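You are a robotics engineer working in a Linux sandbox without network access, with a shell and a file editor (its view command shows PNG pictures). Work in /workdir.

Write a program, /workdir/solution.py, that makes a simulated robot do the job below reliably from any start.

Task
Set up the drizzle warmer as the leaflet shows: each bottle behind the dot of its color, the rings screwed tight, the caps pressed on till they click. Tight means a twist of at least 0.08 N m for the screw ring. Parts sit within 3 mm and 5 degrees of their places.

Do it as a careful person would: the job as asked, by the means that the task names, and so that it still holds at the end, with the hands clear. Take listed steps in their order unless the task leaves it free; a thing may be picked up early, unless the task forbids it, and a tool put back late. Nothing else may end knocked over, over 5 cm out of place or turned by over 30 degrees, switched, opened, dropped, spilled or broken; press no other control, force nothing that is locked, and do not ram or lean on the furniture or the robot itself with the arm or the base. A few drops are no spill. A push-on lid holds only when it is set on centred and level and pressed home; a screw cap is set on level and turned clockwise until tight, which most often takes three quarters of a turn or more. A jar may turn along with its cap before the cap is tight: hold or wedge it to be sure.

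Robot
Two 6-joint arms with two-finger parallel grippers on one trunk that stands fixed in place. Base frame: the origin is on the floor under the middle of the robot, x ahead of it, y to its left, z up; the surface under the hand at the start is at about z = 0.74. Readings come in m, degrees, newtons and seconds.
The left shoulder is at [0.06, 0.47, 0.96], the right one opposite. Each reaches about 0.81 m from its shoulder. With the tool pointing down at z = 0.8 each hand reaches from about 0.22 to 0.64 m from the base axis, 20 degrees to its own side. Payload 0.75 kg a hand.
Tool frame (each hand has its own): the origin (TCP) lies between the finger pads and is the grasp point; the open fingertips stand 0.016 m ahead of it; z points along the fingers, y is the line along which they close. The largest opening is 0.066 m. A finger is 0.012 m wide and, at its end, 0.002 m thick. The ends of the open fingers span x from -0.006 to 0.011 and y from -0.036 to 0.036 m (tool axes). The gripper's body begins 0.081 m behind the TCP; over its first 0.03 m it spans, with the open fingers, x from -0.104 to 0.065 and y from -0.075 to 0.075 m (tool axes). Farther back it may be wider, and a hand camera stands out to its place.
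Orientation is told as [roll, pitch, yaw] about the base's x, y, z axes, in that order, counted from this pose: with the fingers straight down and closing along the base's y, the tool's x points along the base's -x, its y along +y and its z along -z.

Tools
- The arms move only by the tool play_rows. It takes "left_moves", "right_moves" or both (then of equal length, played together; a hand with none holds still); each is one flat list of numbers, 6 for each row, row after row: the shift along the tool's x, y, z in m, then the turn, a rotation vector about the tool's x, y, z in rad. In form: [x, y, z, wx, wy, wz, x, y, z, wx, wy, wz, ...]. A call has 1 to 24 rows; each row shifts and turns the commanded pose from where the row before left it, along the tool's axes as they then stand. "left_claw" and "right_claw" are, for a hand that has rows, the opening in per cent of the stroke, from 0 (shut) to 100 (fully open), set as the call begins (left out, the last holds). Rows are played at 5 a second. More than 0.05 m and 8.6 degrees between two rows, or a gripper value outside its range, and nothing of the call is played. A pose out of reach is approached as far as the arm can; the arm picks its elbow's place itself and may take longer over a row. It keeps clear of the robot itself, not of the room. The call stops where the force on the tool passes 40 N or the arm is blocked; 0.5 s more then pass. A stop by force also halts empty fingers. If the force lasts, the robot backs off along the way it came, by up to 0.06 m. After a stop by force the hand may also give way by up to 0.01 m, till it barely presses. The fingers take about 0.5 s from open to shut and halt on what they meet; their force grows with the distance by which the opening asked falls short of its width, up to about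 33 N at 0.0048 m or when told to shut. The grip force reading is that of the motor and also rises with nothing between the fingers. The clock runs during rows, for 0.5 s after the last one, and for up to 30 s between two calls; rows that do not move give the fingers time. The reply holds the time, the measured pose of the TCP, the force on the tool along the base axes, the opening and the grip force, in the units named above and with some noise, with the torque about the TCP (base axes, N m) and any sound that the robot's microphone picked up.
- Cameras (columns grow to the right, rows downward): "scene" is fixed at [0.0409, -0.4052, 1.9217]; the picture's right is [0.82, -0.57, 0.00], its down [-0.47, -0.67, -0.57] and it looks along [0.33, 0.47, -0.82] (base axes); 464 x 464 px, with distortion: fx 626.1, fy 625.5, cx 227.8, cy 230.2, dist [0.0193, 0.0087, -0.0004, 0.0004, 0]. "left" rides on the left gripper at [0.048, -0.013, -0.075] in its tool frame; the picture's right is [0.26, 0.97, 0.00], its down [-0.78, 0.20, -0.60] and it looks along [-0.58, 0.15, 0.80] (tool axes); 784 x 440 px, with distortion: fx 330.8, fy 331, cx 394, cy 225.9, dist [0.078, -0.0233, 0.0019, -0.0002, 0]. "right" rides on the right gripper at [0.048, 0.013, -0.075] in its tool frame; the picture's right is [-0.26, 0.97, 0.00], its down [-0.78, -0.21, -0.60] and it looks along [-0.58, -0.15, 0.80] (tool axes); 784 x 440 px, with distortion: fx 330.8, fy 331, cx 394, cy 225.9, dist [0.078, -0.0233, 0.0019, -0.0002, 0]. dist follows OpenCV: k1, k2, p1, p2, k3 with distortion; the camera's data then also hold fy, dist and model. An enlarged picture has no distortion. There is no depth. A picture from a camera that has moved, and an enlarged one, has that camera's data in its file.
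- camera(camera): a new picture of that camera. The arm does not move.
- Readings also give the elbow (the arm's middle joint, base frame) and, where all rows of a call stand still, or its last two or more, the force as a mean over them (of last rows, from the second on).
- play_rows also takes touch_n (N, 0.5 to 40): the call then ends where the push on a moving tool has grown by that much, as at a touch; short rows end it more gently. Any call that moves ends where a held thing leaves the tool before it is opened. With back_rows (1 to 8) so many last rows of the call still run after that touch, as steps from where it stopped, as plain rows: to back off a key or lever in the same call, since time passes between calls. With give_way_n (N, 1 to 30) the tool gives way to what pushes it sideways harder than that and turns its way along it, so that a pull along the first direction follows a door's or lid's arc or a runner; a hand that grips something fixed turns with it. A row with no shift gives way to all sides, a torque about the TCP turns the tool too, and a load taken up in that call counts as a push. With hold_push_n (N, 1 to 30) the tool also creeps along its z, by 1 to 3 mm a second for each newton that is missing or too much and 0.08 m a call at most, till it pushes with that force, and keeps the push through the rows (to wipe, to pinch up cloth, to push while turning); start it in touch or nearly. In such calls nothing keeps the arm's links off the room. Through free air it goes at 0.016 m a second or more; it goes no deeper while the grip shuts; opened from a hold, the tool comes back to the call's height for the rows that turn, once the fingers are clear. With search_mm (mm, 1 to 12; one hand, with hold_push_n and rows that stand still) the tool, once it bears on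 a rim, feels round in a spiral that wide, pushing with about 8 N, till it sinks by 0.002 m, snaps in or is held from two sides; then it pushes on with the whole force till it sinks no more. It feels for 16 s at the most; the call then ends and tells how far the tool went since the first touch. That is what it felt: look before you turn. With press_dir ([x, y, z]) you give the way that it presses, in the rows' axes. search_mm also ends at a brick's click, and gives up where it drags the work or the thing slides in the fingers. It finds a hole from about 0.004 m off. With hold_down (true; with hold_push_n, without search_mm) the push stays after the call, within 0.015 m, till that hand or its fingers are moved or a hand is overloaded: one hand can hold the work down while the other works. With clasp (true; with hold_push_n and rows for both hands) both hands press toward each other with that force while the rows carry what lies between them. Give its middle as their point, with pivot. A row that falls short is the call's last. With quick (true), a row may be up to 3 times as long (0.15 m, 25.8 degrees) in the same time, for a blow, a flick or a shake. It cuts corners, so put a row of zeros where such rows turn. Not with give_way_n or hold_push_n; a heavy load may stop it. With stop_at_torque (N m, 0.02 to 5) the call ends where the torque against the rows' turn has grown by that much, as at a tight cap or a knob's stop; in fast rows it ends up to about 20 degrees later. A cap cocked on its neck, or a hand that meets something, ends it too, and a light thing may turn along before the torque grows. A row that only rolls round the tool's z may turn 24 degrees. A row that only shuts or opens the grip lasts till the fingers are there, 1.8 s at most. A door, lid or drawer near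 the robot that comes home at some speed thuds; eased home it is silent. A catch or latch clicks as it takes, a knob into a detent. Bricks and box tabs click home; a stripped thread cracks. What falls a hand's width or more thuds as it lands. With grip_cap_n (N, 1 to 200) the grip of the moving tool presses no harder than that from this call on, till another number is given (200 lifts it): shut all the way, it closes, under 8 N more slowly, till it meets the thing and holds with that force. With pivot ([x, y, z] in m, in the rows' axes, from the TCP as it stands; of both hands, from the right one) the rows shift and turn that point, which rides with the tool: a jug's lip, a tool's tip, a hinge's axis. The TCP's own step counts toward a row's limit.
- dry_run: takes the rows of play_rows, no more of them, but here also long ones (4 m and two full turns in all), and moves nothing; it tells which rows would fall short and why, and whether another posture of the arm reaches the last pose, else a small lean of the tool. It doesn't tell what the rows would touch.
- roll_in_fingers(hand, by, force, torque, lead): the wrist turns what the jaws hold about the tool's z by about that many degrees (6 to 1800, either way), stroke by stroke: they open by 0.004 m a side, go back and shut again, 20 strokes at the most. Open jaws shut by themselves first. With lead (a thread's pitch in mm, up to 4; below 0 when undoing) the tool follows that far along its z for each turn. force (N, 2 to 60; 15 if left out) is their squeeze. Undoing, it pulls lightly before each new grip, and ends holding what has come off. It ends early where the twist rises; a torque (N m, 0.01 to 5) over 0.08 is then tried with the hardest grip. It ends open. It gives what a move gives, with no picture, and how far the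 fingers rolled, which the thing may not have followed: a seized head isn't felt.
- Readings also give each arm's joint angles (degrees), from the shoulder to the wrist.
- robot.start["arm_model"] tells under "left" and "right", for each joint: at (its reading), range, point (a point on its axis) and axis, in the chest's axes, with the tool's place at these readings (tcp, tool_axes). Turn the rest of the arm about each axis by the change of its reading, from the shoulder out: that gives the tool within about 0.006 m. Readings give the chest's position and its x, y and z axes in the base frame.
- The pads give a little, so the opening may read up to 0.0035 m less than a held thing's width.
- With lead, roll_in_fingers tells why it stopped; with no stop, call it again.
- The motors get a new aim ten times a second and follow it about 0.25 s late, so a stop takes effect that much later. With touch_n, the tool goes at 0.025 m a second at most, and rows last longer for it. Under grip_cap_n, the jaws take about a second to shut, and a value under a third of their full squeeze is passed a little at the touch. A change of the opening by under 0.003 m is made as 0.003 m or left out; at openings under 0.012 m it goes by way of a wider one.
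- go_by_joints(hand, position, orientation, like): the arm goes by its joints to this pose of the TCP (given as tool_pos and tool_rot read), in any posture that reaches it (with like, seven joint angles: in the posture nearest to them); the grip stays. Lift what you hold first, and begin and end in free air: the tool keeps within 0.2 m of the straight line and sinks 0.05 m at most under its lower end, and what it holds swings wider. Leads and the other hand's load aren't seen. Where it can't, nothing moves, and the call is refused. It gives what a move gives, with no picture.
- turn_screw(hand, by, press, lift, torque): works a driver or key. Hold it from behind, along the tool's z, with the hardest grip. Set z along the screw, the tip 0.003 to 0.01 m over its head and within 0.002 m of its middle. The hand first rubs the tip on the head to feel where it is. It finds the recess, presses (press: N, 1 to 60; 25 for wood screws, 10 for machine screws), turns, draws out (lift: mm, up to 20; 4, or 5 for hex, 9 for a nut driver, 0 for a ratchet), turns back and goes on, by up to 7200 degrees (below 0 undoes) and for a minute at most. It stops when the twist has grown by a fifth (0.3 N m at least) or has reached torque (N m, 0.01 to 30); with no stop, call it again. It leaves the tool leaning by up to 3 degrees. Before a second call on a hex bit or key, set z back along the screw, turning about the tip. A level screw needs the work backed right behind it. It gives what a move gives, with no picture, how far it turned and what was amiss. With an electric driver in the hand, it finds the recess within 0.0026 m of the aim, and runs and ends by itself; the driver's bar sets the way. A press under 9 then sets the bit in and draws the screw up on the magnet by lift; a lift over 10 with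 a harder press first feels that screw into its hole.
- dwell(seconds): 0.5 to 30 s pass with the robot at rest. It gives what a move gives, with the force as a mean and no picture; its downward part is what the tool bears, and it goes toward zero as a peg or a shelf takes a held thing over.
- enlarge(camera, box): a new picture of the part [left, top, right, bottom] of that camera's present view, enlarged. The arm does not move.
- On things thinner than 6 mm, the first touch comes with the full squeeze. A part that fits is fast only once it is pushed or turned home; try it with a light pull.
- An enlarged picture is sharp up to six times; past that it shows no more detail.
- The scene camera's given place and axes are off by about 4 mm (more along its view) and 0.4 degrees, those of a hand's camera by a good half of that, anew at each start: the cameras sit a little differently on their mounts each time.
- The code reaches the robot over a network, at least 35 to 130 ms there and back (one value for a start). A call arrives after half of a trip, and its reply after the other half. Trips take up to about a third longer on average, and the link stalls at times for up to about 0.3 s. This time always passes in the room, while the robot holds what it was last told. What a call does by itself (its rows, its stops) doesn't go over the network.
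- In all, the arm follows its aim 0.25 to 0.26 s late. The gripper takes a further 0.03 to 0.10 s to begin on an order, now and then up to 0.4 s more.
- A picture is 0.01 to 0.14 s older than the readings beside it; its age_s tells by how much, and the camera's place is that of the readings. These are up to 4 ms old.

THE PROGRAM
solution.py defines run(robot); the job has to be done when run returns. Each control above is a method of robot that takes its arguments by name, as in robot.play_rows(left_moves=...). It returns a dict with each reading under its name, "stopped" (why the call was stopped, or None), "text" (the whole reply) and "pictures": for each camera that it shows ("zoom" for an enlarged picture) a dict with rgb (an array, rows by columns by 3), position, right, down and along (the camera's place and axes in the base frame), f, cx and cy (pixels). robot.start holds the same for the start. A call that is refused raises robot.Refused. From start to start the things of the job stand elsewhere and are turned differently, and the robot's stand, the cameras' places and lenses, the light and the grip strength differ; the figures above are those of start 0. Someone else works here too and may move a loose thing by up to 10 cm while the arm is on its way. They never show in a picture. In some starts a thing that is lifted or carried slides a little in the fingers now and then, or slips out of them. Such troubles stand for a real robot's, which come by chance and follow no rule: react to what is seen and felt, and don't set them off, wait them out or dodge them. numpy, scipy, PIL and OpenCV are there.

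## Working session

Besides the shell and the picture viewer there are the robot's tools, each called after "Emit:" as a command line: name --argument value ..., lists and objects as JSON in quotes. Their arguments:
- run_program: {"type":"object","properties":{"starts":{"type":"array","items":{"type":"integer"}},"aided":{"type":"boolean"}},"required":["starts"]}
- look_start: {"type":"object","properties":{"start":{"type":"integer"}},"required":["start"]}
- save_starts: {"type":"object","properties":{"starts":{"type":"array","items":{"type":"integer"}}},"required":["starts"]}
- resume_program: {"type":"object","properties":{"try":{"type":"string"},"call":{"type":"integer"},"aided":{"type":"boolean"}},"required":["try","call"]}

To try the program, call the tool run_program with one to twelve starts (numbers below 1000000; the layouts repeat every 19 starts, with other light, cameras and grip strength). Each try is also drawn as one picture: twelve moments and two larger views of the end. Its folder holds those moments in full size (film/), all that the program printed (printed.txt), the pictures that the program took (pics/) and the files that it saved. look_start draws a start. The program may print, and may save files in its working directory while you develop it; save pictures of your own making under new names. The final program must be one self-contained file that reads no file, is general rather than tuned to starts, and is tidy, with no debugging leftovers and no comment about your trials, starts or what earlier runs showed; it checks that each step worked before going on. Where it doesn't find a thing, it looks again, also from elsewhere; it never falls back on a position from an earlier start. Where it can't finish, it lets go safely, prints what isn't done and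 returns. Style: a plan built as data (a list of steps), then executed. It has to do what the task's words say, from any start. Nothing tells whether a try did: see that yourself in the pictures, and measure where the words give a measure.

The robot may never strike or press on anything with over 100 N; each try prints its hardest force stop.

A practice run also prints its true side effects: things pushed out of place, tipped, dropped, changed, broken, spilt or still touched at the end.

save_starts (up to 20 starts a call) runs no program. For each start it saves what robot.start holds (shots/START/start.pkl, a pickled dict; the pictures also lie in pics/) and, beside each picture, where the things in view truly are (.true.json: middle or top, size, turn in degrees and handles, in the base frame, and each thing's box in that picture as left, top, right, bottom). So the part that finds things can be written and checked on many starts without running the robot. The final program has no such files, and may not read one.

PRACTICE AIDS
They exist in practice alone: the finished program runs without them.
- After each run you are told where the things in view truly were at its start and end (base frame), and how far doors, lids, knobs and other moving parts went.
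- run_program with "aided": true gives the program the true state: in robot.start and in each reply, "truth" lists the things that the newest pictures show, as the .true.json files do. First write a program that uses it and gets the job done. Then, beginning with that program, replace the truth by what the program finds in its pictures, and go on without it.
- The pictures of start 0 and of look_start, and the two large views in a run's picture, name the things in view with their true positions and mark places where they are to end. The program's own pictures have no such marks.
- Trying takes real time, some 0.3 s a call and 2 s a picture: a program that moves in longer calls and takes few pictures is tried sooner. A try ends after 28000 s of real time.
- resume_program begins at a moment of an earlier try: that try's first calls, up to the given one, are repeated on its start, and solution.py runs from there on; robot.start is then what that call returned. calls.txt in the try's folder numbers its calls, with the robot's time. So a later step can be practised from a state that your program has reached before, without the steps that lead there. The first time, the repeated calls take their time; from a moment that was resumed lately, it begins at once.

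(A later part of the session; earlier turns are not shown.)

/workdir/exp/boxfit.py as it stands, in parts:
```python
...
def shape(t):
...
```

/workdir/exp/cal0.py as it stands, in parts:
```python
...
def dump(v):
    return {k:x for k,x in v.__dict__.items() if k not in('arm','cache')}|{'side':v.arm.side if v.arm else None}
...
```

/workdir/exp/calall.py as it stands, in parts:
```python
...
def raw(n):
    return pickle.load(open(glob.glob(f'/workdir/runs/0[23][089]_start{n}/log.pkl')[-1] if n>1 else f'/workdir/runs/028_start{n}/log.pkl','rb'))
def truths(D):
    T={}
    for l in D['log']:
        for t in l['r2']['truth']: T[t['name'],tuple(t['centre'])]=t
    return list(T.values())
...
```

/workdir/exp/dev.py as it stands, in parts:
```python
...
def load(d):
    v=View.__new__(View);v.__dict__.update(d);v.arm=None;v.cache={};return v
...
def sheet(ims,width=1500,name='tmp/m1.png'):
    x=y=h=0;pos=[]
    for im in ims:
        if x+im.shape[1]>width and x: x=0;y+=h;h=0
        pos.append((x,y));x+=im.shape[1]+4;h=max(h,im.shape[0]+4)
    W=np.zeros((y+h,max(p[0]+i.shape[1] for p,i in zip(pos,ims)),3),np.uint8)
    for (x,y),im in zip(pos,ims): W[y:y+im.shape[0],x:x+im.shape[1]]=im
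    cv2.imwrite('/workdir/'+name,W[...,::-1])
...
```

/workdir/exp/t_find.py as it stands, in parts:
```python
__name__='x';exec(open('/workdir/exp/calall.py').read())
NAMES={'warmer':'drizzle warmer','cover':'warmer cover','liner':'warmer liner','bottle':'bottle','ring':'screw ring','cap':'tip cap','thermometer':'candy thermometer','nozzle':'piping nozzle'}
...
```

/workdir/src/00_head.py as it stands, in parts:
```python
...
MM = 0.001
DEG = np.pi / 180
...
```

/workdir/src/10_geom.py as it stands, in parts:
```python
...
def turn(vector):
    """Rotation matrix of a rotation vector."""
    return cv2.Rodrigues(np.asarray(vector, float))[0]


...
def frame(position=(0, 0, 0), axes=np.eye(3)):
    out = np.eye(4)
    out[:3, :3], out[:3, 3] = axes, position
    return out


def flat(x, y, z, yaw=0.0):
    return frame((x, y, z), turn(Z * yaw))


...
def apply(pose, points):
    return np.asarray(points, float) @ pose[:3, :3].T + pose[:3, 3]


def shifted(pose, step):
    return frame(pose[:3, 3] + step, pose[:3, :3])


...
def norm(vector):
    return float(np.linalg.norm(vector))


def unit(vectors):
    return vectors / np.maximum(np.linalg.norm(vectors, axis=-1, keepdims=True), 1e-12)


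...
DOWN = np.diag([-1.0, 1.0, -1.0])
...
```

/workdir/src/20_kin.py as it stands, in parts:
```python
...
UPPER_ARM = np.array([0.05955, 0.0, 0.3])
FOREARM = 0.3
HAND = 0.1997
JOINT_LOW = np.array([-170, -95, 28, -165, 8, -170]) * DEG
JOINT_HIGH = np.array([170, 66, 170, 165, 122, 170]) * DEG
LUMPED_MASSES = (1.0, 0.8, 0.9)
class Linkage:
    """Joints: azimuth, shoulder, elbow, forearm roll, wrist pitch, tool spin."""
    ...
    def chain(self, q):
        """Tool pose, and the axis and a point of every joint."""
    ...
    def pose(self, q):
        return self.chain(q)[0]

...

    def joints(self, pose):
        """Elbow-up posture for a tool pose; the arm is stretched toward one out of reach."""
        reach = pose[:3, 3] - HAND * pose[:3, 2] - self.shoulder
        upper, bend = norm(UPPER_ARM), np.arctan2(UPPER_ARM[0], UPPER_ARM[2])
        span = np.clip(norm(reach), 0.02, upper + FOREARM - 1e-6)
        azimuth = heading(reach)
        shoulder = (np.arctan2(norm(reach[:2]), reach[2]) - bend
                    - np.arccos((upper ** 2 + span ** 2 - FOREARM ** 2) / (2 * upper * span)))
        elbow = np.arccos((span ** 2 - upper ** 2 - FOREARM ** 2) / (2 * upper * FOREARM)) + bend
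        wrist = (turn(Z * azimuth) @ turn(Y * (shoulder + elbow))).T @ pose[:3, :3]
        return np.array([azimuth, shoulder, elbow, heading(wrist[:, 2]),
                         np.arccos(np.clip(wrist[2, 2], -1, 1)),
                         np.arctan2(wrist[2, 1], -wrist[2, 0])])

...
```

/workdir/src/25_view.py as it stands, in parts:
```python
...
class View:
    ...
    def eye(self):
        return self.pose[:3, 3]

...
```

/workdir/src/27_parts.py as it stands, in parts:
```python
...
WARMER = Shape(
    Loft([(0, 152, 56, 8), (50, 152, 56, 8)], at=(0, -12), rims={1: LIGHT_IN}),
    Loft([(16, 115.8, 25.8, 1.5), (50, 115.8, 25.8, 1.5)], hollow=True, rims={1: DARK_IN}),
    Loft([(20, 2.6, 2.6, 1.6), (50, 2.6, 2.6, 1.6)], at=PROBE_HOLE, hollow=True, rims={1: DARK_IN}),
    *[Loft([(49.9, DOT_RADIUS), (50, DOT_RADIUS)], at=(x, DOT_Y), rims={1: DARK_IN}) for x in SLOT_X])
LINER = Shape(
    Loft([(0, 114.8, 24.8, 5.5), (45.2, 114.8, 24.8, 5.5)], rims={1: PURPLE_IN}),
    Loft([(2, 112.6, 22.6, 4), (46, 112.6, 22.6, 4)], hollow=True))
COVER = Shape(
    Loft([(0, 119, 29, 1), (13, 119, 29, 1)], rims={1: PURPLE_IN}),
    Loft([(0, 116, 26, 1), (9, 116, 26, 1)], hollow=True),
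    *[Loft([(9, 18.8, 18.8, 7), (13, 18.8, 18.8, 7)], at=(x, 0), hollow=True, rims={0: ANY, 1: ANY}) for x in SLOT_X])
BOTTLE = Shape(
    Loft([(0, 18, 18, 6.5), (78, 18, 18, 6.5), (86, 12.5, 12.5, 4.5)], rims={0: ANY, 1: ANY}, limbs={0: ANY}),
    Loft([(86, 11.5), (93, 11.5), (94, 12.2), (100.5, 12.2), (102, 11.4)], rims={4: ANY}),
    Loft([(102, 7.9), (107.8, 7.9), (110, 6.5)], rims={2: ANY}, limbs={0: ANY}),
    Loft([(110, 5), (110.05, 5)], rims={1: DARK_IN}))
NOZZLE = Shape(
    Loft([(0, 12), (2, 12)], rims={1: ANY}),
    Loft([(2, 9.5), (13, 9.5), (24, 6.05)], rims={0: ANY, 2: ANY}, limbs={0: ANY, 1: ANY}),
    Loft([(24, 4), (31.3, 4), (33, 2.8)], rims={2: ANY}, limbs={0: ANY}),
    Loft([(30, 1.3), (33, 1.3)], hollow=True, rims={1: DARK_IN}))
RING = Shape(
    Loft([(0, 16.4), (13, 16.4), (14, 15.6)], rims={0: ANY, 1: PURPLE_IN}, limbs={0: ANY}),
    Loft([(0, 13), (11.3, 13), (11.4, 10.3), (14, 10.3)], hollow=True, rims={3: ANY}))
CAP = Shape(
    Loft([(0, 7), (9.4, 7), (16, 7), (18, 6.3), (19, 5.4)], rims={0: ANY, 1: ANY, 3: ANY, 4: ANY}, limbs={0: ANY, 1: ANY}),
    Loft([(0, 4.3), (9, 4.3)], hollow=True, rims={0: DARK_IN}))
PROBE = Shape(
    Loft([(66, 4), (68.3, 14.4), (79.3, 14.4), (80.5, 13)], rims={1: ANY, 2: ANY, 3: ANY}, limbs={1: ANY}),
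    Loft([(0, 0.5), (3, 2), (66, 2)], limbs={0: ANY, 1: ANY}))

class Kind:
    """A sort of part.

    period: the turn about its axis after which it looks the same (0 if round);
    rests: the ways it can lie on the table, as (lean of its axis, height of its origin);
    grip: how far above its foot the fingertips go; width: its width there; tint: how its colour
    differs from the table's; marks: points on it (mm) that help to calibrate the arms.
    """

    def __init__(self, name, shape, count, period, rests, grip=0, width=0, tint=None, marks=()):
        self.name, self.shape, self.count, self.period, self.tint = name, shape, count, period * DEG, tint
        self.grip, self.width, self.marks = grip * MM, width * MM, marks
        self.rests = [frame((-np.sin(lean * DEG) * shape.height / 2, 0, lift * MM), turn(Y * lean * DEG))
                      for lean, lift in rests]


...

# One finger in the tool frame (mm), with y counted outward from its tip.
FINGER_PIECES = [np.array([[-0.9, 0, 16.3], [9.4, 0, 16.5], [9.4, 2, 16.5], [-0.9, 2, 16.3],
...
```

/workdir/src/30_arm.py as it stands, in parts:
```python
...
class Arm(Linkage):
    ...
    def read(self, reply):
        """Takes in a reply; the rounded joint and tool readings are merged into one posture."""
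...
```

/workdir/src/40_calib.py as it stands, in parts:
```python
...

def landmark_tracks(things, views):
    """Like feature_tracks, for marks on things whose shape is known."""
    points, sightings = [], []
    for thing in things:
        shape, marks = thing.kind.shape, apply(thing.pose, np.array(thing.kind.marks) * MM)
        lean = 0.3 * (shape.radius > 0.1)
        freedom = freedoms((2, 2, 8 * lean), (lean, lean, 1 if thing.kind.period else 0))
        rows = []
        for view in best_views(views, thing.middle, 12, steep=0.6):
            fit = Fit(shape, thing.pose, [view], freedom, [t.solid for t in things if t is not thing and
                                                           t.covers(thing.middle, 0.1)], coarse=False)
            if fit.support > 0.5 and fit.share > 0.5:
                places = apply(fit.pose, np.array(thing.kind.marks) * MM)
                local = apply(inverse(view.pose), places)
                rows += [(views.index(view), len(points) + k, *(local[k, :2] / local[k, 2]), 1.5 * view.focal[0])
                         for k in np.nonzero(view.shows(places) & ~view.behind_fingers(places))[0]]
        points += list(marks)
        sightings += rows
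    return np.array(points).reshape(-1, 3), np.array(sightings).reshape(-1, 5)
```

```bash
cd /workdir && cat exp/kit.py exp/x_noz.py exp/x_ring.py exp/dev.py
```

```text
TIP=np.array([.0043,0,.0164])
def grasp_at(p,yaw,tilt=0):
    "tool pose whose fingertips' middle is at p"
    T=hand_pose(p,yaw,tilt);return shifted(T,-T[:3,:3]@TIP)
def take(a,G,opening,force=200,up=.88,clear=.02):
    a.grip(opening);travel(a,shifted(G,Z*(clear+.03)),up);a.settle(shifted(G,Z*clear));a.lower(G,stride=6*MM);e=rel(a.here,G)
    a.grip(0,force,rows=4);print('took',e,rel(a.here,G),a.opening,a.reply[a.side+'_grasp_force'])
def inhand(a,name,shape,H,zoom,mid,fr=((1,.3,1),(.5,1,.5))):
    P=a.here@H;v=snap(name,a,apply(P,mid),zoom)
    f=fit(name,shape,P,[v],freedoms(*fr,axes=a.here[:3,:3],lever=(P-a.here)[:3,3]));print('  in hand change',rel(f.pose,P));return inverse(a.here)@f.pose
def say(a): return ' | '.join(l for l in a.reply['text'].split('\n') if not l.startswith(('left_','right_','chest')))
W0=flat(.5464,.2806,.7395,-90.2*DEG)
def path(a,poses,pace=.006,turnpace=2.5*DEG):
    out=[];last=a.here
    for P in poses:
        tw=difference(P,last);n=int(max(norm(tw[:3])/pace,norm(tw[3:])/turnpace))+1
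        out+=[a.readings_for(nudged(last,tw*(k+1)/n)) for k in range(n)];last=P
    return out
def tip_in(a,H,T,half,tilts,way=1,back=3*MM,push=(1.2*MM,2*MM),deep=5*MM,end=12*MM,verbose=True):
    "T: part pose with its foot at the rim's level"
    s=np.sign((a.shoulder-T[:3,3])@T[:3,:2]);corner=apply(T,np.r_[s*half,0]);diag=T[:3,:2]*s*way
    pitch=T[:3,1]*s[0]*tilts[0]*DEG;roll=-T[:3,0]*s[1]*tilts[1]*DEG;Hi=inverse(H)
    at=lambda spin,side,z:shifted(swung(T,corner,spin),diag@(np.ones(2)*side)+Z*z)@Hi
    pt=apply(H,np.r_[s*half,0]);show=lambda n:verbose and print('   ',n,(apply(a.here,pt)-corner)@T[:3,:3]/MM*np.r_[s*way,1],rel(a.here@H,T)[3:],a.reply[a.side+'_wrist_force'],a.reply['stopped'] or '')
    top=at(pitch+roll,-back,16*MM);a.settle(at(pitch+roll,-back,3*MM),top,pt,1*MM);show('hover')
    a.drop(at(pitch+roll,-back,-deep),top);show('dip')
    a.follow(path(a,[at(pitch+roll,push,-deep),at(roll,push,-deep),at(0*roll,push,-deep)]));show('level')
    a.follow(path(a,[at(0*roll,0,-end)],.004));show('in')
    return (T-a.here@H)[2,3]

def relax(a): a.play([a.pose(a.q+a.lag(a.q,np.zeros(6)))])
def letgo(a,opening,up=.05):
    relax(a);a.grip(opening,rows=2);a.move(shifted(a.here,Z*up))

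def truth_pose(reply,name,shape,near):
    c=[t for t in reply.get('truth',[]) if name in t['name']]
    if not c: return near
    t=min(c,key=lambda t:norm(np.array(t['centre'][:2])-near[:2,3]))
    if norm(np.array(t['centre'][:2])-near[:2,3])>.12: return near
    return flat(*t['centre'][:2],.7397,yaw_of(near)+wrap(t['yaw']*DEG-yaw_of(near),np.pi/2))
def fetch(a,name,shape,P,grasp,width,zoom,force=200,up=.9,spin=1.5,slack=.012):
    a.grip(min(width+slack,.066))
    for k in range(4):
        G=grasp(P);rise=shape.height+.012-(apply(G,TIP)[2]-.74);travel(a,shifted(G,Z*(rise+.02)),up)
        v=snap('f_'+name,a,apply(P,[0,0,shape.height/2]),zoom);Q=truth_pose(a.reply,name,shape,P)
        if norm(Q[:3,3]-P[:3,3])<.004: break
        print('MOVED',Q[:3,3]);P=Q
    P=fit(name,shape,P,[v],freedoms((2,2,.2),(0,0,spin))).pose;G=grasp(P)
    top=shifted(G,Z*rise);a.settle(shifted(top,-Z*.008),shifted(top,Z*.007),tolerance=1.2*MM);a.drop(G,top)
    a.grip(0,force,rows=4 if force>100 else 7);print('took',rel(a.here,G),a.opening,a.reply[a.side+'_grasp_force'])
    assert abs(a.opening-width)<.004
    P=shifted(P,-a.here[:3,1]*((P[:3,3]+Z*(apply(G,TIP)[2]-.74)-a.here[:3,3])@a.here[:3,1]))
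    return inverse(a.here)@P
def do_liner(L,W):
    H=fetch(L,'liner',LINER,flat(.4058,.2995,.7395,-89*DEG),lambda P:P@grasp_at([0,0,.037],0),.05,1,slack=.009)
    L.move(shifted(L.here,Z*.075));T=W@flat(0,0,.05);L.move(shifted(T@inverse(H),Z*.03))
    tip_in(L,H,T,np.array([.115,.025]),(2.5,10),verbose=False)
    print('liner left',L.lower(W@flat(0,0,.012)@inverse(H),stride=8*MM,press=6*MM)/MM);letgo(L,.058);tru(L.reply,'drizzle','liner')
def do_cover(L,W,trials=((0,0,0),)):
    H=fetch(L,'cover',COVER,flat(.3066,.2928,.7397,-90.85*DEG),lambda P:P@grasp_at([0,0,.003],0),.058,1)
    L.move(shifted(L.here,Z*.09));T=W@flat(0,0,.062);L.move(shifted(T@inverse(H),Z*.03))
    H=inhand(L,'ch',COVER,H,1,[.06,0,.013],((1,.5,1),(.5,1,.5)))
    for k,(dx,dy,dw) in enumerate(trials):
        if k: L.move(shifted(L.here,Z*.03));H=inhand(L,'ch%d'%k,COVER,H,1,[.06,0,.013],((1,.5,1),(.5,3,.5)))
        d=tip_in(L,H,T@flat(dx*MM,dy*MM,0,dw*DEG),np.array([.116,.026]),(2,9),-1,end=7*MM,verbose=k==0)
        L.lower(T@flat(0,0,-.014)@inverse(H),stride=8*MM,press=7*MM);print('cover',(dx,dy,dw),rel(L.here@H,T));tru(L.reply,'cover','drizzle')
    letgo(L,.066);tru(L.reply,'cover')
def see_warmer(L,W,cover=True):
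    vs=[shot('ca',L,[.54,.37,.79],.21,70,0,1.7,.95),shot('cb',L,[.54,.18,.79],.21,70,-10,1.7,.95)]
    W=fit('W',WARMER,W,vs,freedoms((2,2,.2),(0,0,1)),[(COVER,W@flat(0,0,.053))]).pose
    if not cover: return W
    C=fit('C',COVER,W@flat(0,0,.053),vs,freedoms((2,2,3),(1,1,1))).pose;print(rel(C,W));return W,C
def out(a,p): return heading(np.array(p)-a.shoulder)
BOT={'pink':(.397,.5036,-53),'white':(.336,.449,175),'chocolate':(.438,.5626,-93),'blue':(.306,.578,-100)}
def do_bottle(L,C,k,trials=((0,0,0),)):
    name=list(BOT)[k];x,y,w=BOT[name];T=C@flat(SLOT_X[k]*MM,0,.013);face=out(L,T[:3,3])
    def grasp(P):
        want=yaw_of(P)+face-yaw_of(T);return grasp_at(apply(P,[0,0,.090]),out(L,P[:3,3])+wrap(want-out(L,P[:3,3]),np.pi/2))
    H=fetch(L,name,BOTTLE,flat(x,y,.7397,w*DEG),grasp,.0244,2,up=.95,slack=.014)
    H=H@flat(0,0,0,np.pi/2*round(-(yaw_of(L.here@H)-heading(-L.here[:3,0])+face-yaw_of(T))/(np.pi/2)))
    L.move(shifted(L.here,Z*.135));L.move(shifted(T@inverse(H),Z*.07));L.move(shifted(T@inverse(H),Z*.03))
    for j,(dx,dy,dw) in enumerate(trials):
        if j: L.move(shifted(T@inverse(H),Z*.03))
        H=inhand(L,'bh%d%d'%(k,j),BOTTLE,H,1.5,[0,0,.08],((1,.3,1),(1,2,1)))
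        d=tip_in(L,H,T@flat(dx*MM,dy*MM,0,dw*DEG),np.array([.018,.018]),(7,7),push=(1.5*MM,1.5*MM),deep=4*MM,verbose=j==0 and k==0)
        print('bottle',(dx,dy,dw),rel(L.here@H,T));tru(L.reply,name,'cover')
    L.lower(T@flat(0,0,-.052)@inverse(H),stride=10*MM,press=6*MM);print('down',rel(L.here@H,T));letgo(L,.038,.06);tru(L.reply,name)
W1=flat(.5465,.2811,.7396,-90.16*DEG);C1=flat(.548,.2796,.7934,-90.18*DEG)
def bottle_at(k): return C1@flat(SLOT_X[k]*MM,0,-.0336)
def both(a,name,shape,H,B,under,top,zoom=2.2,fr=((1,.3,.7),(.7,2,0))):
    "look at the held part and at what it goes on; under=[(shape,z)]"
    T=B@flat(0,0,top);face=-unit(a.here[:3,0]*[1,1,0])
    return T
def carry(a,H,B,top,face,up=.93):
    "hand pose that puts the held part's foot over the bottle, facing `face`"
    T=flat(*apply(B,[0,0,top]));G=T@inverse(H);G=swung(G,T[:3,3],Z*wrap(face-heading(-G[:3,0])));return G
def view_both(a,name,shape,H,B,top,face,under,up=.95,zoom=2.2,fr=((1,.3,.7),(.7,2,0))):
    G=carry(a,H,B,top,face);f=np.r_[np.cos(face),np.sin(face),0]
    travel(a,shifted(G,Z*.03+f*.018),up)
    P=a.here@H;v=snap(name,a,(P[:3,3]+apply(B,[0,0,top]))/2+Z*.004,zoom)
    F=fit(name+'held',shape,P,[v],freedoms(*fr,axes=a.here[:3,:3],lever=(P-a.here)[:3,3]));print('  in hand change',rel(F.pose,P))
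    sh,z=under;Q=fit(name+'under',sh,B@flat(0,0,z),[v],freedoms((1.5,1.5,.2)),[(shape,F.pose)]).pose
    return inverse(a.here)@F.pose,Q@flat(0,0,-z)
NECK=Shape(*BOTTLE.lofts[1:])

def put_on(a,H,B,top,face,deep,off=(0,0),rise=.014):
    G=shifted(carry(a,H,B,top,face),np.r_[off,0]*MM);e=lambda:((a.here@H)[:3,3]-apply(B,[0,0,top]))/MM;up=shifted(G,Z*rise)
    a.settle(shifted(G,Z*3*MM),up,H[:3,3]);a.drop(shifted(G,-Z*deep),up);print('put',off,e(),a.reply['left_wrist_force'],a.reply['stopped'] or '');return e
def round_grasp(a,z,tilt=0): return lambda P:grasp_at(apply(P,[0,0,z]),out(a,P[:3,3]),tilt*DEG)
def run(robot):
    L,R=begin(robot)
    for k,p in enumerate(((.311,.139),(.634,.34))):
        H=fetch(L,'nozzle',NOZZLE,flat(*p,.7397),round_grasp(L,.005,0),.019,3,up=.93,spin=0,slack=.014)
        B=bottle_at(k);face=out(L,B[:3,3])
        H,B=view_both(L,'n0',NOZZLE,H,B,.110,face,(NECK,0))
        e=put_on(L,H,B,.110,face,.007)
        L.slide(-Z*4*MM);print(e(),L.reply['left_wrist_force'],say(L)[60:]);letgo(L,.032);tru(L.reply,'nozzle')
    B=bottle_at(0);face=out(L,B[:3,3])
    H=fetch(L,'ring',RING,flat(.389,.142,.7397),round_grasp(L,.004),.033,3,up=.95,spin=0,slack=.014)
    H,B=view_both(L,'r0',RING,H,B,.135,face,(NOZZLE,.102),zoom=1.8)
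    G=carry(L,H,B,.135,face);up=shifted(G,Z*.012);L.settle(shifted(G,Z*.002),up,H[:3,3]);L.drop(shifted(G,-Z*.028),up)
    e=lambda:((L.here@H)[:3,3]-B[:3,3])/MM
    print('ring',e())
    for k in range(4): L.slide(-Z*3*MM);print(e(),L.reply['left_wrist_force'],say(L)[60:]);tru(L.reply,'ring')
    snap('r1',L)
def one(reply,name,near):
    c=[t for t in reply.get('truth',[]) if name in t['name']]
    if not c: return '-'
    t=min(c,key=lambda t:norm(np.array(t['centre'][:2])-near[:2]));return '%s %d/%d'%(np.array(t['centre'])/MM,t['yaw'],t['tilt'])
def run(robot):
    L,R=begin(robot)
    p=np.array([.547,.3643,.853]);face=out(L,p)
    at=lambda a:hand_pose(p+Z*(.004+.0164),face+a*DEG)
    L.settle(at(60),shifted(at(60),Z*.015))
    def spin(a,n,**o):
        L.play([L.aim@frame(Z*0,turn(Z*a*DEG*(j+1)/n)) for j in range(n)],**o);r=L.reply
        print(round(L.q[5]/DEG),round((L.joints(L.aim)-L.q)[5]/DEG,2),r['left_wrist_torque'][2],r['left_grasp_force'],one(r,'ring',p),one(r,'pink',p),say(L).split('|')[2:])
    for f in (6,10,15):
        L.grip(0,f,rows=7);spin(20,3);spin(20,3);L.grip(.044,rows=2)
    L.grip(0,15,rows=7);spin(-4,2);spin(-4,2);spin(-3,2);L.grip(.044,rows=2);print(one(L.reply,'pink',p))
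    L.move(shifted(at(0),Z*.06));snap('r2',L,p,3)
    # cap
    H=fetch(L,'cap',CAP,flat(.295,-.022,.7397),round_grasp(L,.005),.014,4,up=.96,spin=0,slack=.014)
    B=flat(.547,.364,.7598);TIPS=Shape(*NOZZLE.lofts[1:])
    H,B=view_both(L,'c0',CAP,H,B,.135,face,(TIPS,.102),zoom=2.5)
    e=put_on(L,H,B,.135,face,.005);print(one(L.reply,'cap',p))
    for k in range(6): L.slide(-Z*3*MM);print(e(),L.reply['left_wrist_force'],one(L.reply,'cap',p),one(L.reply,'pink',p),say(L).split('|')[2:])
    letgo(L,.03);snap('c1',L,p+Z*.03,3)
import sys,pickle,glob
exec(''.join(open(f).read() for f in sorted(glob.glob('/workdir/src/[0-9]*.py'))))
np.set_printoptions(precision=2,suppress=True,linewidth=200,floatmode='fixed',sign=' ')
def load(d):
    v=View.__new__(View);v.__dict__.update(d);v.arm=None;v.cache={};return v
def rect(v,o,u,w,ur,wr,s,grid=10):
    a=np.arange(ur[0],ur[1],1/s);b=np.arange(wr[1],wr[0],-1/s)
    P=np.array(o)+a[None,:,None]*MM*np.array(u)+b[:,None,None]*MM*np.array(w)
    uv=v.project(P).astype(np.float32);im=cv2.remap(v.rgb,uv[...,0],uv[...,1],cv2.INTER_CUBIC)
    g=im.copy()
    for x in range(int(np.ceil(ur[0]/grid))*grid,ur[1],grid):
        i=int(round((x-ur[0])*s));g[:,i]=(0,255,255)
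    for y in range(int(np.ceil(wr[0]/grid))*grid+grid,wr[1],grid):
        i=int(round((wr[1]-y)*s));g[i]=(0,255,255)
    im=cv2.addWeighted(im,.7,g,.3,0)
    for x in range(int(np.ceil(ur[0]/grid))*grid,ur[1],grid*(2 if grid*s<35 else 1)): cv2.putText(im,str(x),(int((x-ur[0])*s)+1,12),0,.36,(255,255,0),1)
    for y in range(int(np.ceil(wr[0]/grid))*grid,wr[1],grid): cv2.putText(im,str(y),(1,int((wr[1]-y)*s)-2),0,.36,(255,255,0),1)
    return im
def sheet(ims,width=1500,name='tmp/m1.png'):
    x=y=h=0;pos=[]
    for im in ims:
        if x+im.shape[1]>width and x: x=0;y+=h;h=0
        pos.append((x,y));x+=im.shape[1]+4;h=max(h,im.shape[0]+4)
    W=np.zeros((y+h,max(p[0]+i.shape[1] for p,i in zip(pos,ims)),3),np.uint8)
    for (x,y),im in zip(pos,ims): W[y:y+im.shape[0],x:x+im.shape[1]]=im
    cv2.imwrite('/workdir/'+name,W[...,::-1])
def draw(fit,crop=True,scale=1,label=''):
    out=[]
    for o in fit.outlines:
        im=cv2.resize(o.view.rgb,None,fx=scale,fy=scale,interpolation=cv2.INTER_CUBIC) if scale!=1 else o.view.rgb.copy()
        gap,clear=o.nearest_edges(3);near=np.hypot(.7,.1*MM*o.view.scale(fit.pose[:3,3]))
        for s,g,c in zip((o.spots+.5)*scale-.5,gap,clear):
            cv2.circle(im,tuple((s*8).round().astype(int).tolist()),9,(0,255,0) if abs(g)<1.5*near and c>.4 else (255,0,0),-1,cv2.LINE_AA,3)
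        if crop:
            a=np.maximum(o.spots.min(0)*scale-20,0).astype(int);b=(o.spots.max(0)*scale+20).astype(int);im=im[a[1]:b[1],a[0]:b[0]].copy()
        cv2.putText(im,'%s %.2f'%(label,fit.support),(2,12),0,.45,(255,255,0),1);out.append(im)
    return out
```

View /workdir/start0/pics/000_scene.png

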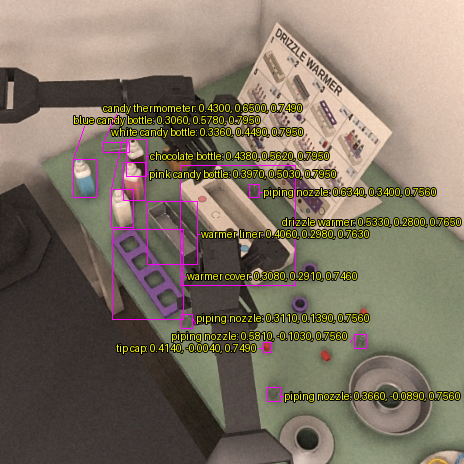

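```bash
cd /workdir && cat exp/lay.py && ls tmp | head -80 && python - <<'E'
import json,glob
d=json.load(open(glob.glob('shots/2/pics/*scene.true.json')[0]))
for t in (d if isinstance(d,list) else d.get('things',d)): print(t)
E
```

```text
exec(open('/workdir/exp/dev.py').read())
import json
ims=[];K=Linkage([.06,.47,.96])
def need(p):
    for t in range(0,80):
        if K.margin(hand_pose(p,heading(p-K.shoulder),t*DEG))>4*DEG: return t
for n in range(19):
    T={}
    for c in('scene','left','right'):
        for t in json.load(open(f'shots/{n}/pics/000_{c}.true.json'))['things']: T[t['name'],tuple(t['centre'])]=t
    im=np.full((400,250,3),230,np.uint8);px=lambda p:(int((p[0]-.2)*440),int((.69-p[1])*440))
    cv2.circle(im,px([.06,.47]),int(.58*440),(150,150,255),1);cv2.circle(im,px([.06,-.47]),int(.58*440),(150,220,150),1)
    for t in T.values():
        c=np.array(t['centre']);s=np.array(t['size']);P=flat(*c,t['yaw']*DEG)
        col={'screw ring':(130,0,200),'tip cap':(255,0,0),'piping nozzle':(90,90,90),'warmer cover':(130,0,200),'candy thermometer':(0,150,0)}.get(t['name'],(0,0,0))
        if t['name']=='candy thermometer': s=s[[2,1,0]]
        cv2.polylines(im,[np.array([px(apply(P,s/2*[a,b,0])) for a,b in((1,1),(1,-1),(-1,-1),(-1,1))])],True,col,2 if t['tilt']>20 else 1)
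        if t['name']=='drizzle warmer':
            W=P@flat(0,.0135,0);sl=[apply(W,[x*MM,0,0])*[1,1,0]+Z*.865 for x in(*SLOT_X,134)]
            print(n,c[:2],t['yaw'],[round(norm((p-K.shoulder)[:2]),3) for p in sl],[need(p) for p in sl])
    cv2.putText(im,str(n),(215,20),0,.6,(0,0,255),2);ims.append(im)
sheet(ims,1800)
a.py
c0.txt
c1.txt
cal0.pkl
cal_0.pkl
cal_1.pkl
cal_10.pkl
cal_11.pkl
cal_12.pkl
cal_13.pkl
cal_14.pkl
cal_15.pkl
cal_16.pkl
cal_17.pkl
cal_18.pkl
cal_2.pkl
cal_3.pkl
cal_4.pkl
cal_5.pkl
cal_6.pkl
cal_7.pkl
cal_8.pkl
cal_9.pkl
m1.png
m2.png
th.pkl
views68.pkl
{'name': 'drizzle warmer', 'centre': [0.611, 0.173, 0.765], 'size': [0.304, 0.115, 0.05], 'yaw': -103.0, 'tilt': 0, 'foot_top_z': [0.74, 0.79], 'box': [268, 184, 322, 277]}
{'name': 'warmer liner', 'centre': [0.474, 0.207, 0.763], 'size': [0.23, 0.05, 0.046], 'yaw': -93.0, 'tilt': 0, 'foot_top_z': [0.74, 0.786], 'box': [220, 191, 252, 262]}
{'name': 'warmer cover', 'centre': [0.361, 0.216, 0.746], 'size': [0.238, 0.058, 0.013], 'yaw': -84.0, 'tilt': 0, 'foot_top_z': [0.74, 0.753], 'box': [172, 202, 212, 267]}
{'name': 'pink candy bottle', 'centre': [0.512, 0.404, 0.795], 'size': [0.036, 0.036, 0.11], 'yaw': -82.0, 'tilt': 0, 'foot_top_z': [0.74, 0.85], 'box': [229, 154, 243, 191]}
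{'name': 'piping nozzle', 'centre': [0.544, -0.175, 0.756], 'size': [0.024, 0.024, 0.033], 'yaw': 97.0, 'tilt': 0, 'foot_top_z': [0.74, 0.773], 'box': [302, 344, 315, 362]}
{'name': 'white candy bottle', 'centre': [0.416, 0.409, 0.795], 'size': [0.036, 0.036, 0.11], 'yaw': -77.0, 'tilt': 0, 'foot_top_z': [0.74, 0.85], 'box': [194, 155, 210, 194]}
{'name': 'piping nozzle', 'centre': [0.329, -0.038, 0.756], 'size': [0.024, 0.024, 0.033], 'yaw': 142.0, 'tilt': 0, 'foot_top_z': [0.74, 0.773], 'box': [181, 301, 193, 317]}
{'name': 'chocolate bottle', 'centre': [0.457, 0.471, 0.795], 'size': [0.036, 0.036, 0.11], 'yaw': -85.0, 'tilt': 0, 'foot_top_z': [0.74, 0.85], 'box': [207, 144, 220, 181]}
{'name': 'piping nozzle', 'centre': [0.443, 0.052, 0.756], 'size': [0.024, 0.024, 0.033], 'yaw': -176.0, 'tilt': 0, 'foot_top_z': [0.74, 0.773], 'box': [228, 264, 238, 279]}
{'name': 'blue candy bottle', 'centre': [0.338, 0.392, 0.795], 'size': [0.036, 0.036, 0.11], 'yaw': -88.0, 'tilt': 0, 'foot_top_z': [0.74, 0.85], 'box': [167, 161, 183, 199]}
{'name': 'piping nozzle', 'centre': [0.652, -0.077, 0.756], 'size': [0.024, 0.024, 0.033], 'yaw': -81.0, 'tilt': 0, 'foot_top_z': [0.74, 0.773], 'box': [337, 295, 350, 312]}
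{'name': 'candy thermometer', 'centre': [0.43, 0.535, 0.749], 'size': [0.029, 0.029, 0.08], 'yaw': -72.0, 'tilt': 80, 'foot_top_z': [0.724, 0.773], 'box': [189, 162, 195, 171]}
{'name': 'screw ring', 'centre': [0.357, 0.022, 0.747], 'size': [0.033, 0.033, 0.014], 'yaw': -79.0, 'tilt': 0, 'foot_top_z': [0.74, 0.754], 'box': [189, 280, 205, 295]}
{'name': 'tip cap', 'centre': [0.486, -0.209, 0.749], 'size': [0.014, 0.014, 0.019], 'yaw': -74.0, 'tilt': 0, 'foot_top_z': [0.74, 0.759], 'box': [279, 368, 288, 380]}
{'name': 'screw ring', 'centre': [0.414, -0.035, 0.747], 'size': [0.033, 0.033, 0.014], 'yaw': -79.0, 'tilt': 0, 'foot_top_z': [0.74, 0.754], 'box': [219, 296, 235, 312]}
{'name': 'tip cap', 'centre': [0.448, -0.17, 0.749], 'size': [0.014, 0.014, 0.019], 'yaw': -90.0, 'tilt': 0, 'foot_top_z': [0.74, 0.759], 'box': [254, 352, 262, 364]}
```

```bash
cd /workdir && cat > exp/lay2.py <<'E'
__name__='x';exec(open('/workdir/exp/calall.py').read())
ims=[];K=Linkage([.06,.47,.96]);ALL={}
for n in range(19):
    T=truths(raw(n));ALL[n]=T
    im=np.full((440,270,3),235,np.uint8);px=lambda p:(int((p[0]-.17)*440),int((.72-p[1])*440))
    cv2.circle(im,px([.06,.47]),int(.58*440),(150,150,255),1);cv2.circle(im,px([.06,-.47]),int(.58*440),(150,220,150),1)
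    for t in T:
        c=np.array(t['centre']);s=np.array(t['size']);P=flat(*c,t['yaw']*DEG)
        col={'screw ring':(130,0,200),'tip cap':(255,0,0),'piping nozzle':(90,90,90),'warmer cover':(130,0,200),'candy thermometer':(0,150,0)}.get(t['name'],(0,0,0))
        if t['name']=='candy thermometer': s=s[[2,1,0]]
        cv2.polylines(im,[np.array([px(apply(P,s/2*[a,b,0])) for a,b in((1,1),(1,-1),(-1,-1),(-1,1))])],True,col,2 if t['tilt']>20 else 1)
    cv2.putText(im,'%d (%d)'%(n,len(T)),(180,20),0,.6,(0,0,255),2);ims.append(im)
sheet(ims,1950);pickle.dump(ALL,open('tmp/truths.pkl','wb'))
print(sorted({t['name'] for T in ALL.values() for t in T}))
E
python exp/lay2.py
```

```text
['blue candy bottle', 'candy thermometer', 'chocolate bottle', 'drizzle warmer', 'pink candy bottle', 'piping nozzle', 'screw ring', 'tip cap', 'warmer cover', 'warmer liner', 'white candy bottle']
```

View /workdir/tmp/m1.png

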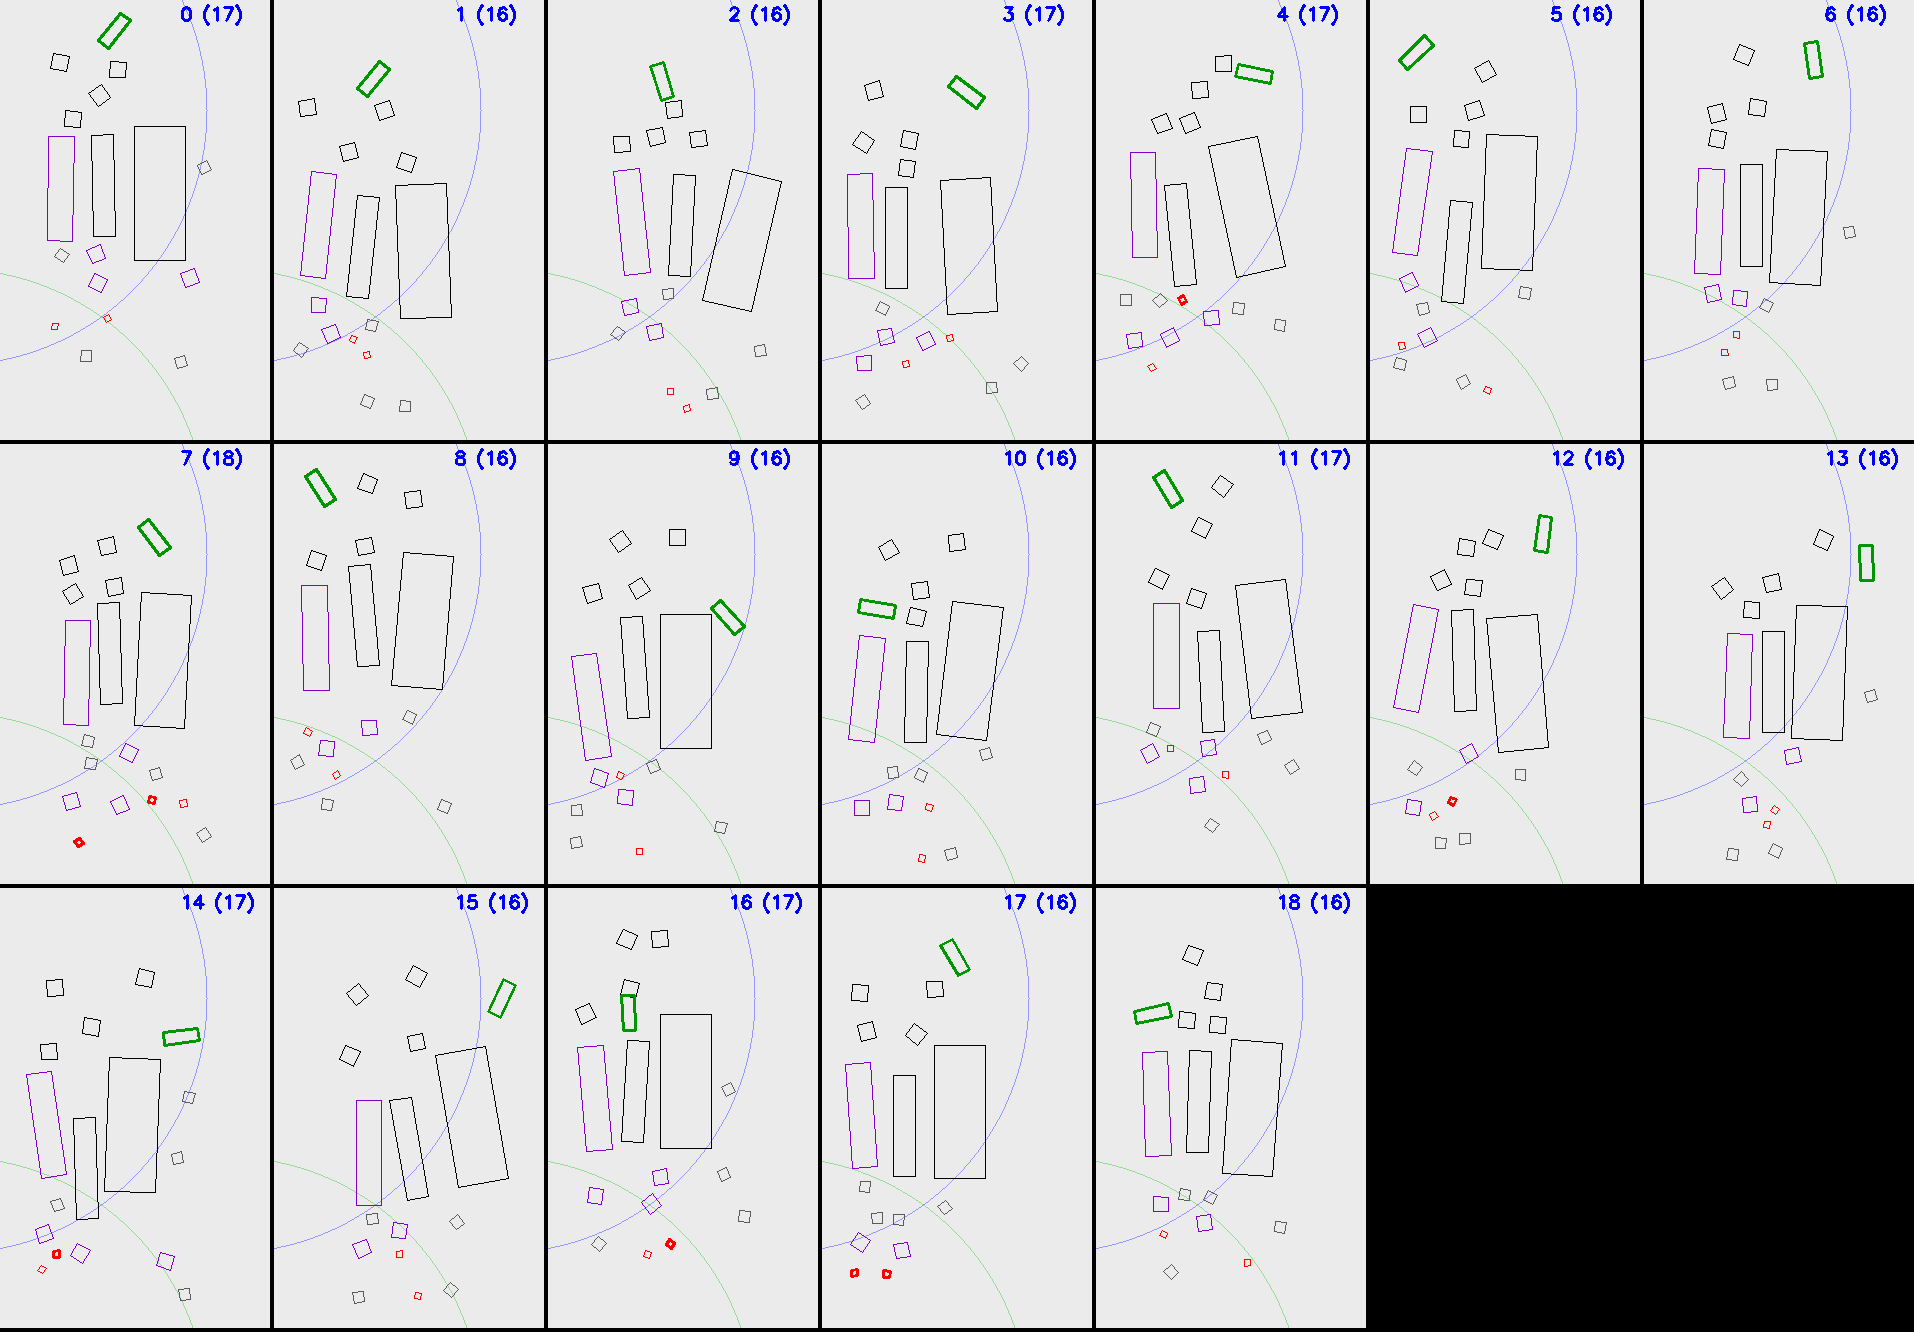

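```bash
cd /workdir
python - <<'E'
import re
p='src/20_kin.py';s=open(p).read()
a=s.index('    def joints(self, pose):');
s=s[:a]+'''    def wrist(self, pose):
        return pose[..., :3, 3] - HAND * pose[..., :3, 2]

    def elbow(self, q):
        return self.shoulder + Rotation.from_euler("ZY", q[..., :2]).apply(UPPER_ARM)

    def joints(self, pose):
        """Elbow-up postures for tool poses; the arm is stretched toward one out of reach."""
        x, y, z = (self.wrist(pose) - self.shoulder).T
        upper, bend = norm(UPPER_ARM), np.arctan2(UPPER_ARM[0], UPPER_ARM[2])
        span = np.clip(np.sqrt(x * x + y * y + z * z), 0.02, upper + FOREARM - 1e-6)
        azimuth = np.arctan2(y, x)
        shoulder = (np.arctan2(np.hypot(x, y), z) - bend
                    - np.arccos((upper ** 2 + span ** 2 - FOREARM ** 2) / (2 * upper * span)))
        elbow = np.arccos((span ** 2 - upper ** 2 - FOREARM ** 2) / (2 * upper * FOREARM)) + bend
        forearm = Rotation.from_euler("ZY", np.stack([azimuth, shoulder + elbow], -1))
        wrist = forearm.inv().as_matrix() @ pose[..., :3, :3]
        return np.stack([azimuth, shoulder, elbow, np.arctan2(wrist[..., 1, 2], wrist[..., 0, 2]),
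                         np.arccos(np.clip(wrist[..., 2, 2], -1, 1)),
                         np.arctan2(wrist[..., 2, 1], -wrist[..., 2, 0])], -1)

    def within_reach(self, pose):
        """The pose, drawn in toward the shoulder if it is too far out."""
        reach = self.wrist(pose) - self.shoulder
        excess = norm(reach[:2]) - np.sqrt(max(FULL_SPAN ** 2 - reach[2] ** 2, 0))
        return shifted(pose, -unit(reach * [1, 1, 0]) * max(excess, 0))


'''
s=s.replace("HAND = 0.1997\n","HAND = 0.1997\nFULL_SPAN = 0.6\n")
open(p,'w').write(s)

p='src/27_parts.py';s=open(p).read()
a=s.index('class Kind:');b=s.index('# One finger in the tool frame')
s=s[:a]+'''FINGERTIP = np.array([4.3, 0, 16.4]) * MM
PITCH_STEP = 7.5
ALL_ROUND = range(0, 360, 15)


class Hold:
    """One way to have a part between the fingers; lengths in mm and angles in degrees.

    The fingertips go down to `height` above the part's foot, where it is `width` wide. The tool
    faces `facing` in the part's frame, pitches about its closing line and leans across it.
    """

    def __init__(self, height, width, facing, pitch, lean, period, cost):
        self.width, self.facing, self.pitch, self.lean = width * MM, facing * DEG, pitch * DEG, lean * DEG
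        axes = turn(Z * self.facing) @ turn(X * self.lean) @ turn(-Y * self.pitch) @ DOWN
        tips = Z * (height + 2 + 4 * abs(np.sin(self.pitch))) * MM + axes[:, 2] * 2 * MM
        self.tool = frame(tips - axes @ FINGERTIP, axes)
        self.family = (height, facing % period if period else 0, lean, pitch)
        self.cost = cost + abs(lean) / 3


class Kind:
    """A sort of part.

    period: the turn about its axis after which it looks the same (0 if round);
    rests: the ways it can lie on the table, as (lean of its axis, height of its origin);
    grips: rows of (height, width, facings, leans, cost) for Hold; tint: how its colour differs
    from the table's; marks: points on it (mm) that help to calibrate the arms.
    """

    def __init__(self, name, shape, count, period, rests, grips=(), tint=None, marks=()):
        self.name, self.shape, self.count, self.period = name, shape, count, period * DEG
        self.tint, self.marks = tint, np.array(marks) * MM
        self.rests = [frame((-np.sin(lean * DEG) * shape.height / 2, 0, lift * MM), turn(Y * lean * DEG))
                      for lean, lift in rests]
        steepest = min(max(lean for lean, _ in rests) + 52.5, 180) // PITCH_STEP
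        self.holds = [Hold(height, width, facing, pitch, lean, period, cost)
                      for height, width, facings, leans, cost in grips for facing in facings for lean in leans
                      for pitch in np.arange(-steepest, steepest + 1) * PITCH_STEP]


UPRIGHT, SQUARE = (0, 0), [0]
PURPLE, RED = unit(np.array([[1, -6, 5], [9, -5, -4.0]]))
KINDS = {kind.name: kind for kind in (
    Kind("warmer", WARMER, 1, 360, [UPRIGHT], marks=[(x, y, 50) for x in (-100, 100) for y in (-46, 26)]),
    Kind("cover", COVER, 1, 180, [UPRIGHT], [(3, 58, (0, 180), SQUARE, 0), (5, 18.4, (90, 270), SQUARE, 2)],
         PURPLE, [(-84, 0, 12), (84, 0, 12)]),
    Kind("liner", LINER, 1, 180, [UPRIGHT], [(37, 50, (0, 180), (0, -8, 8, -15, 15), 0)]),
    Kind("bottle", BOTTLE, 4, 90, [UPRIGHT, (90, 18)], [(90, 24.4, ALL_ROUND, SQUARE, 0)], marks=[(0, 0, 85)]),
    Kind("ring", RING, 4, 0, [UPRIGHT, (90, 16.4), (180, 14)], [(4, 32.8, ALL_ROUND, SQUARE, 0)],
         PURPLE, [(0, 0, 11)]),
    Kind("cap", CAP, 4, 0, [UPRIGHT, (90, 7), (180, 19)], [(5, 14, ALL_ROUND, SQUARE, 0)], RED),
    Kind("thermometer", PROBE, 1, 0, [(79.3, 1.4)], [(69, 28.8, ALL_ROUND, SQUARE, 0)]),
    Kind("nozzle", NOZZLE, 4, 0, [UPRIGHT, (105, 12.1)], [(5, 19, ALL_ROUND, SQUARE, 0)]))}

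'''+s[b:]
open(p,'w').write(s)
p='src/40_calib.py';s=open(p).read()
s=s.replace("np.array(thing.kind.marks) * MM","thing.kind.marks").replace("\n\n\n\n\ndef landmark","\n\n\ndef landmark")
s=s.rstrip('\n')+'\n\n\n'
open(p,'w').write(s)
E
python - <<'E'
exec(open('/workdir/exp/dev.py').read())
K=Linkage([.06,.47,.96]);q=np.array([.3,.2,1.4,.5,1.1,-.7]);print(K.joints(K.pose(q)),K.joints(np.array([K.pose(q)]*2)),K.elbow(q),K.chain(q)[2][2])
print({k:len(v.holds) for k,v in KINDS.items()})
E
```

```text
[ 0.30  0.20  1.40  0.50  1.10 -0.70] [[ 0.30  0.20  1.40  0.50  1.10 -0.70]
 [ 0.30  0.20  1.40  0.50  1.10 -0.70]] [ 0.17  0.50  1.24] [ 0.17  0.50  1.24]
{'warmer': 0, 'cover': 60, 'liner': 150, 'bottle': 936, 'ring': 1176, 'cap': 1176, 'thermometer': 840, 'nozzle': 1032}
```

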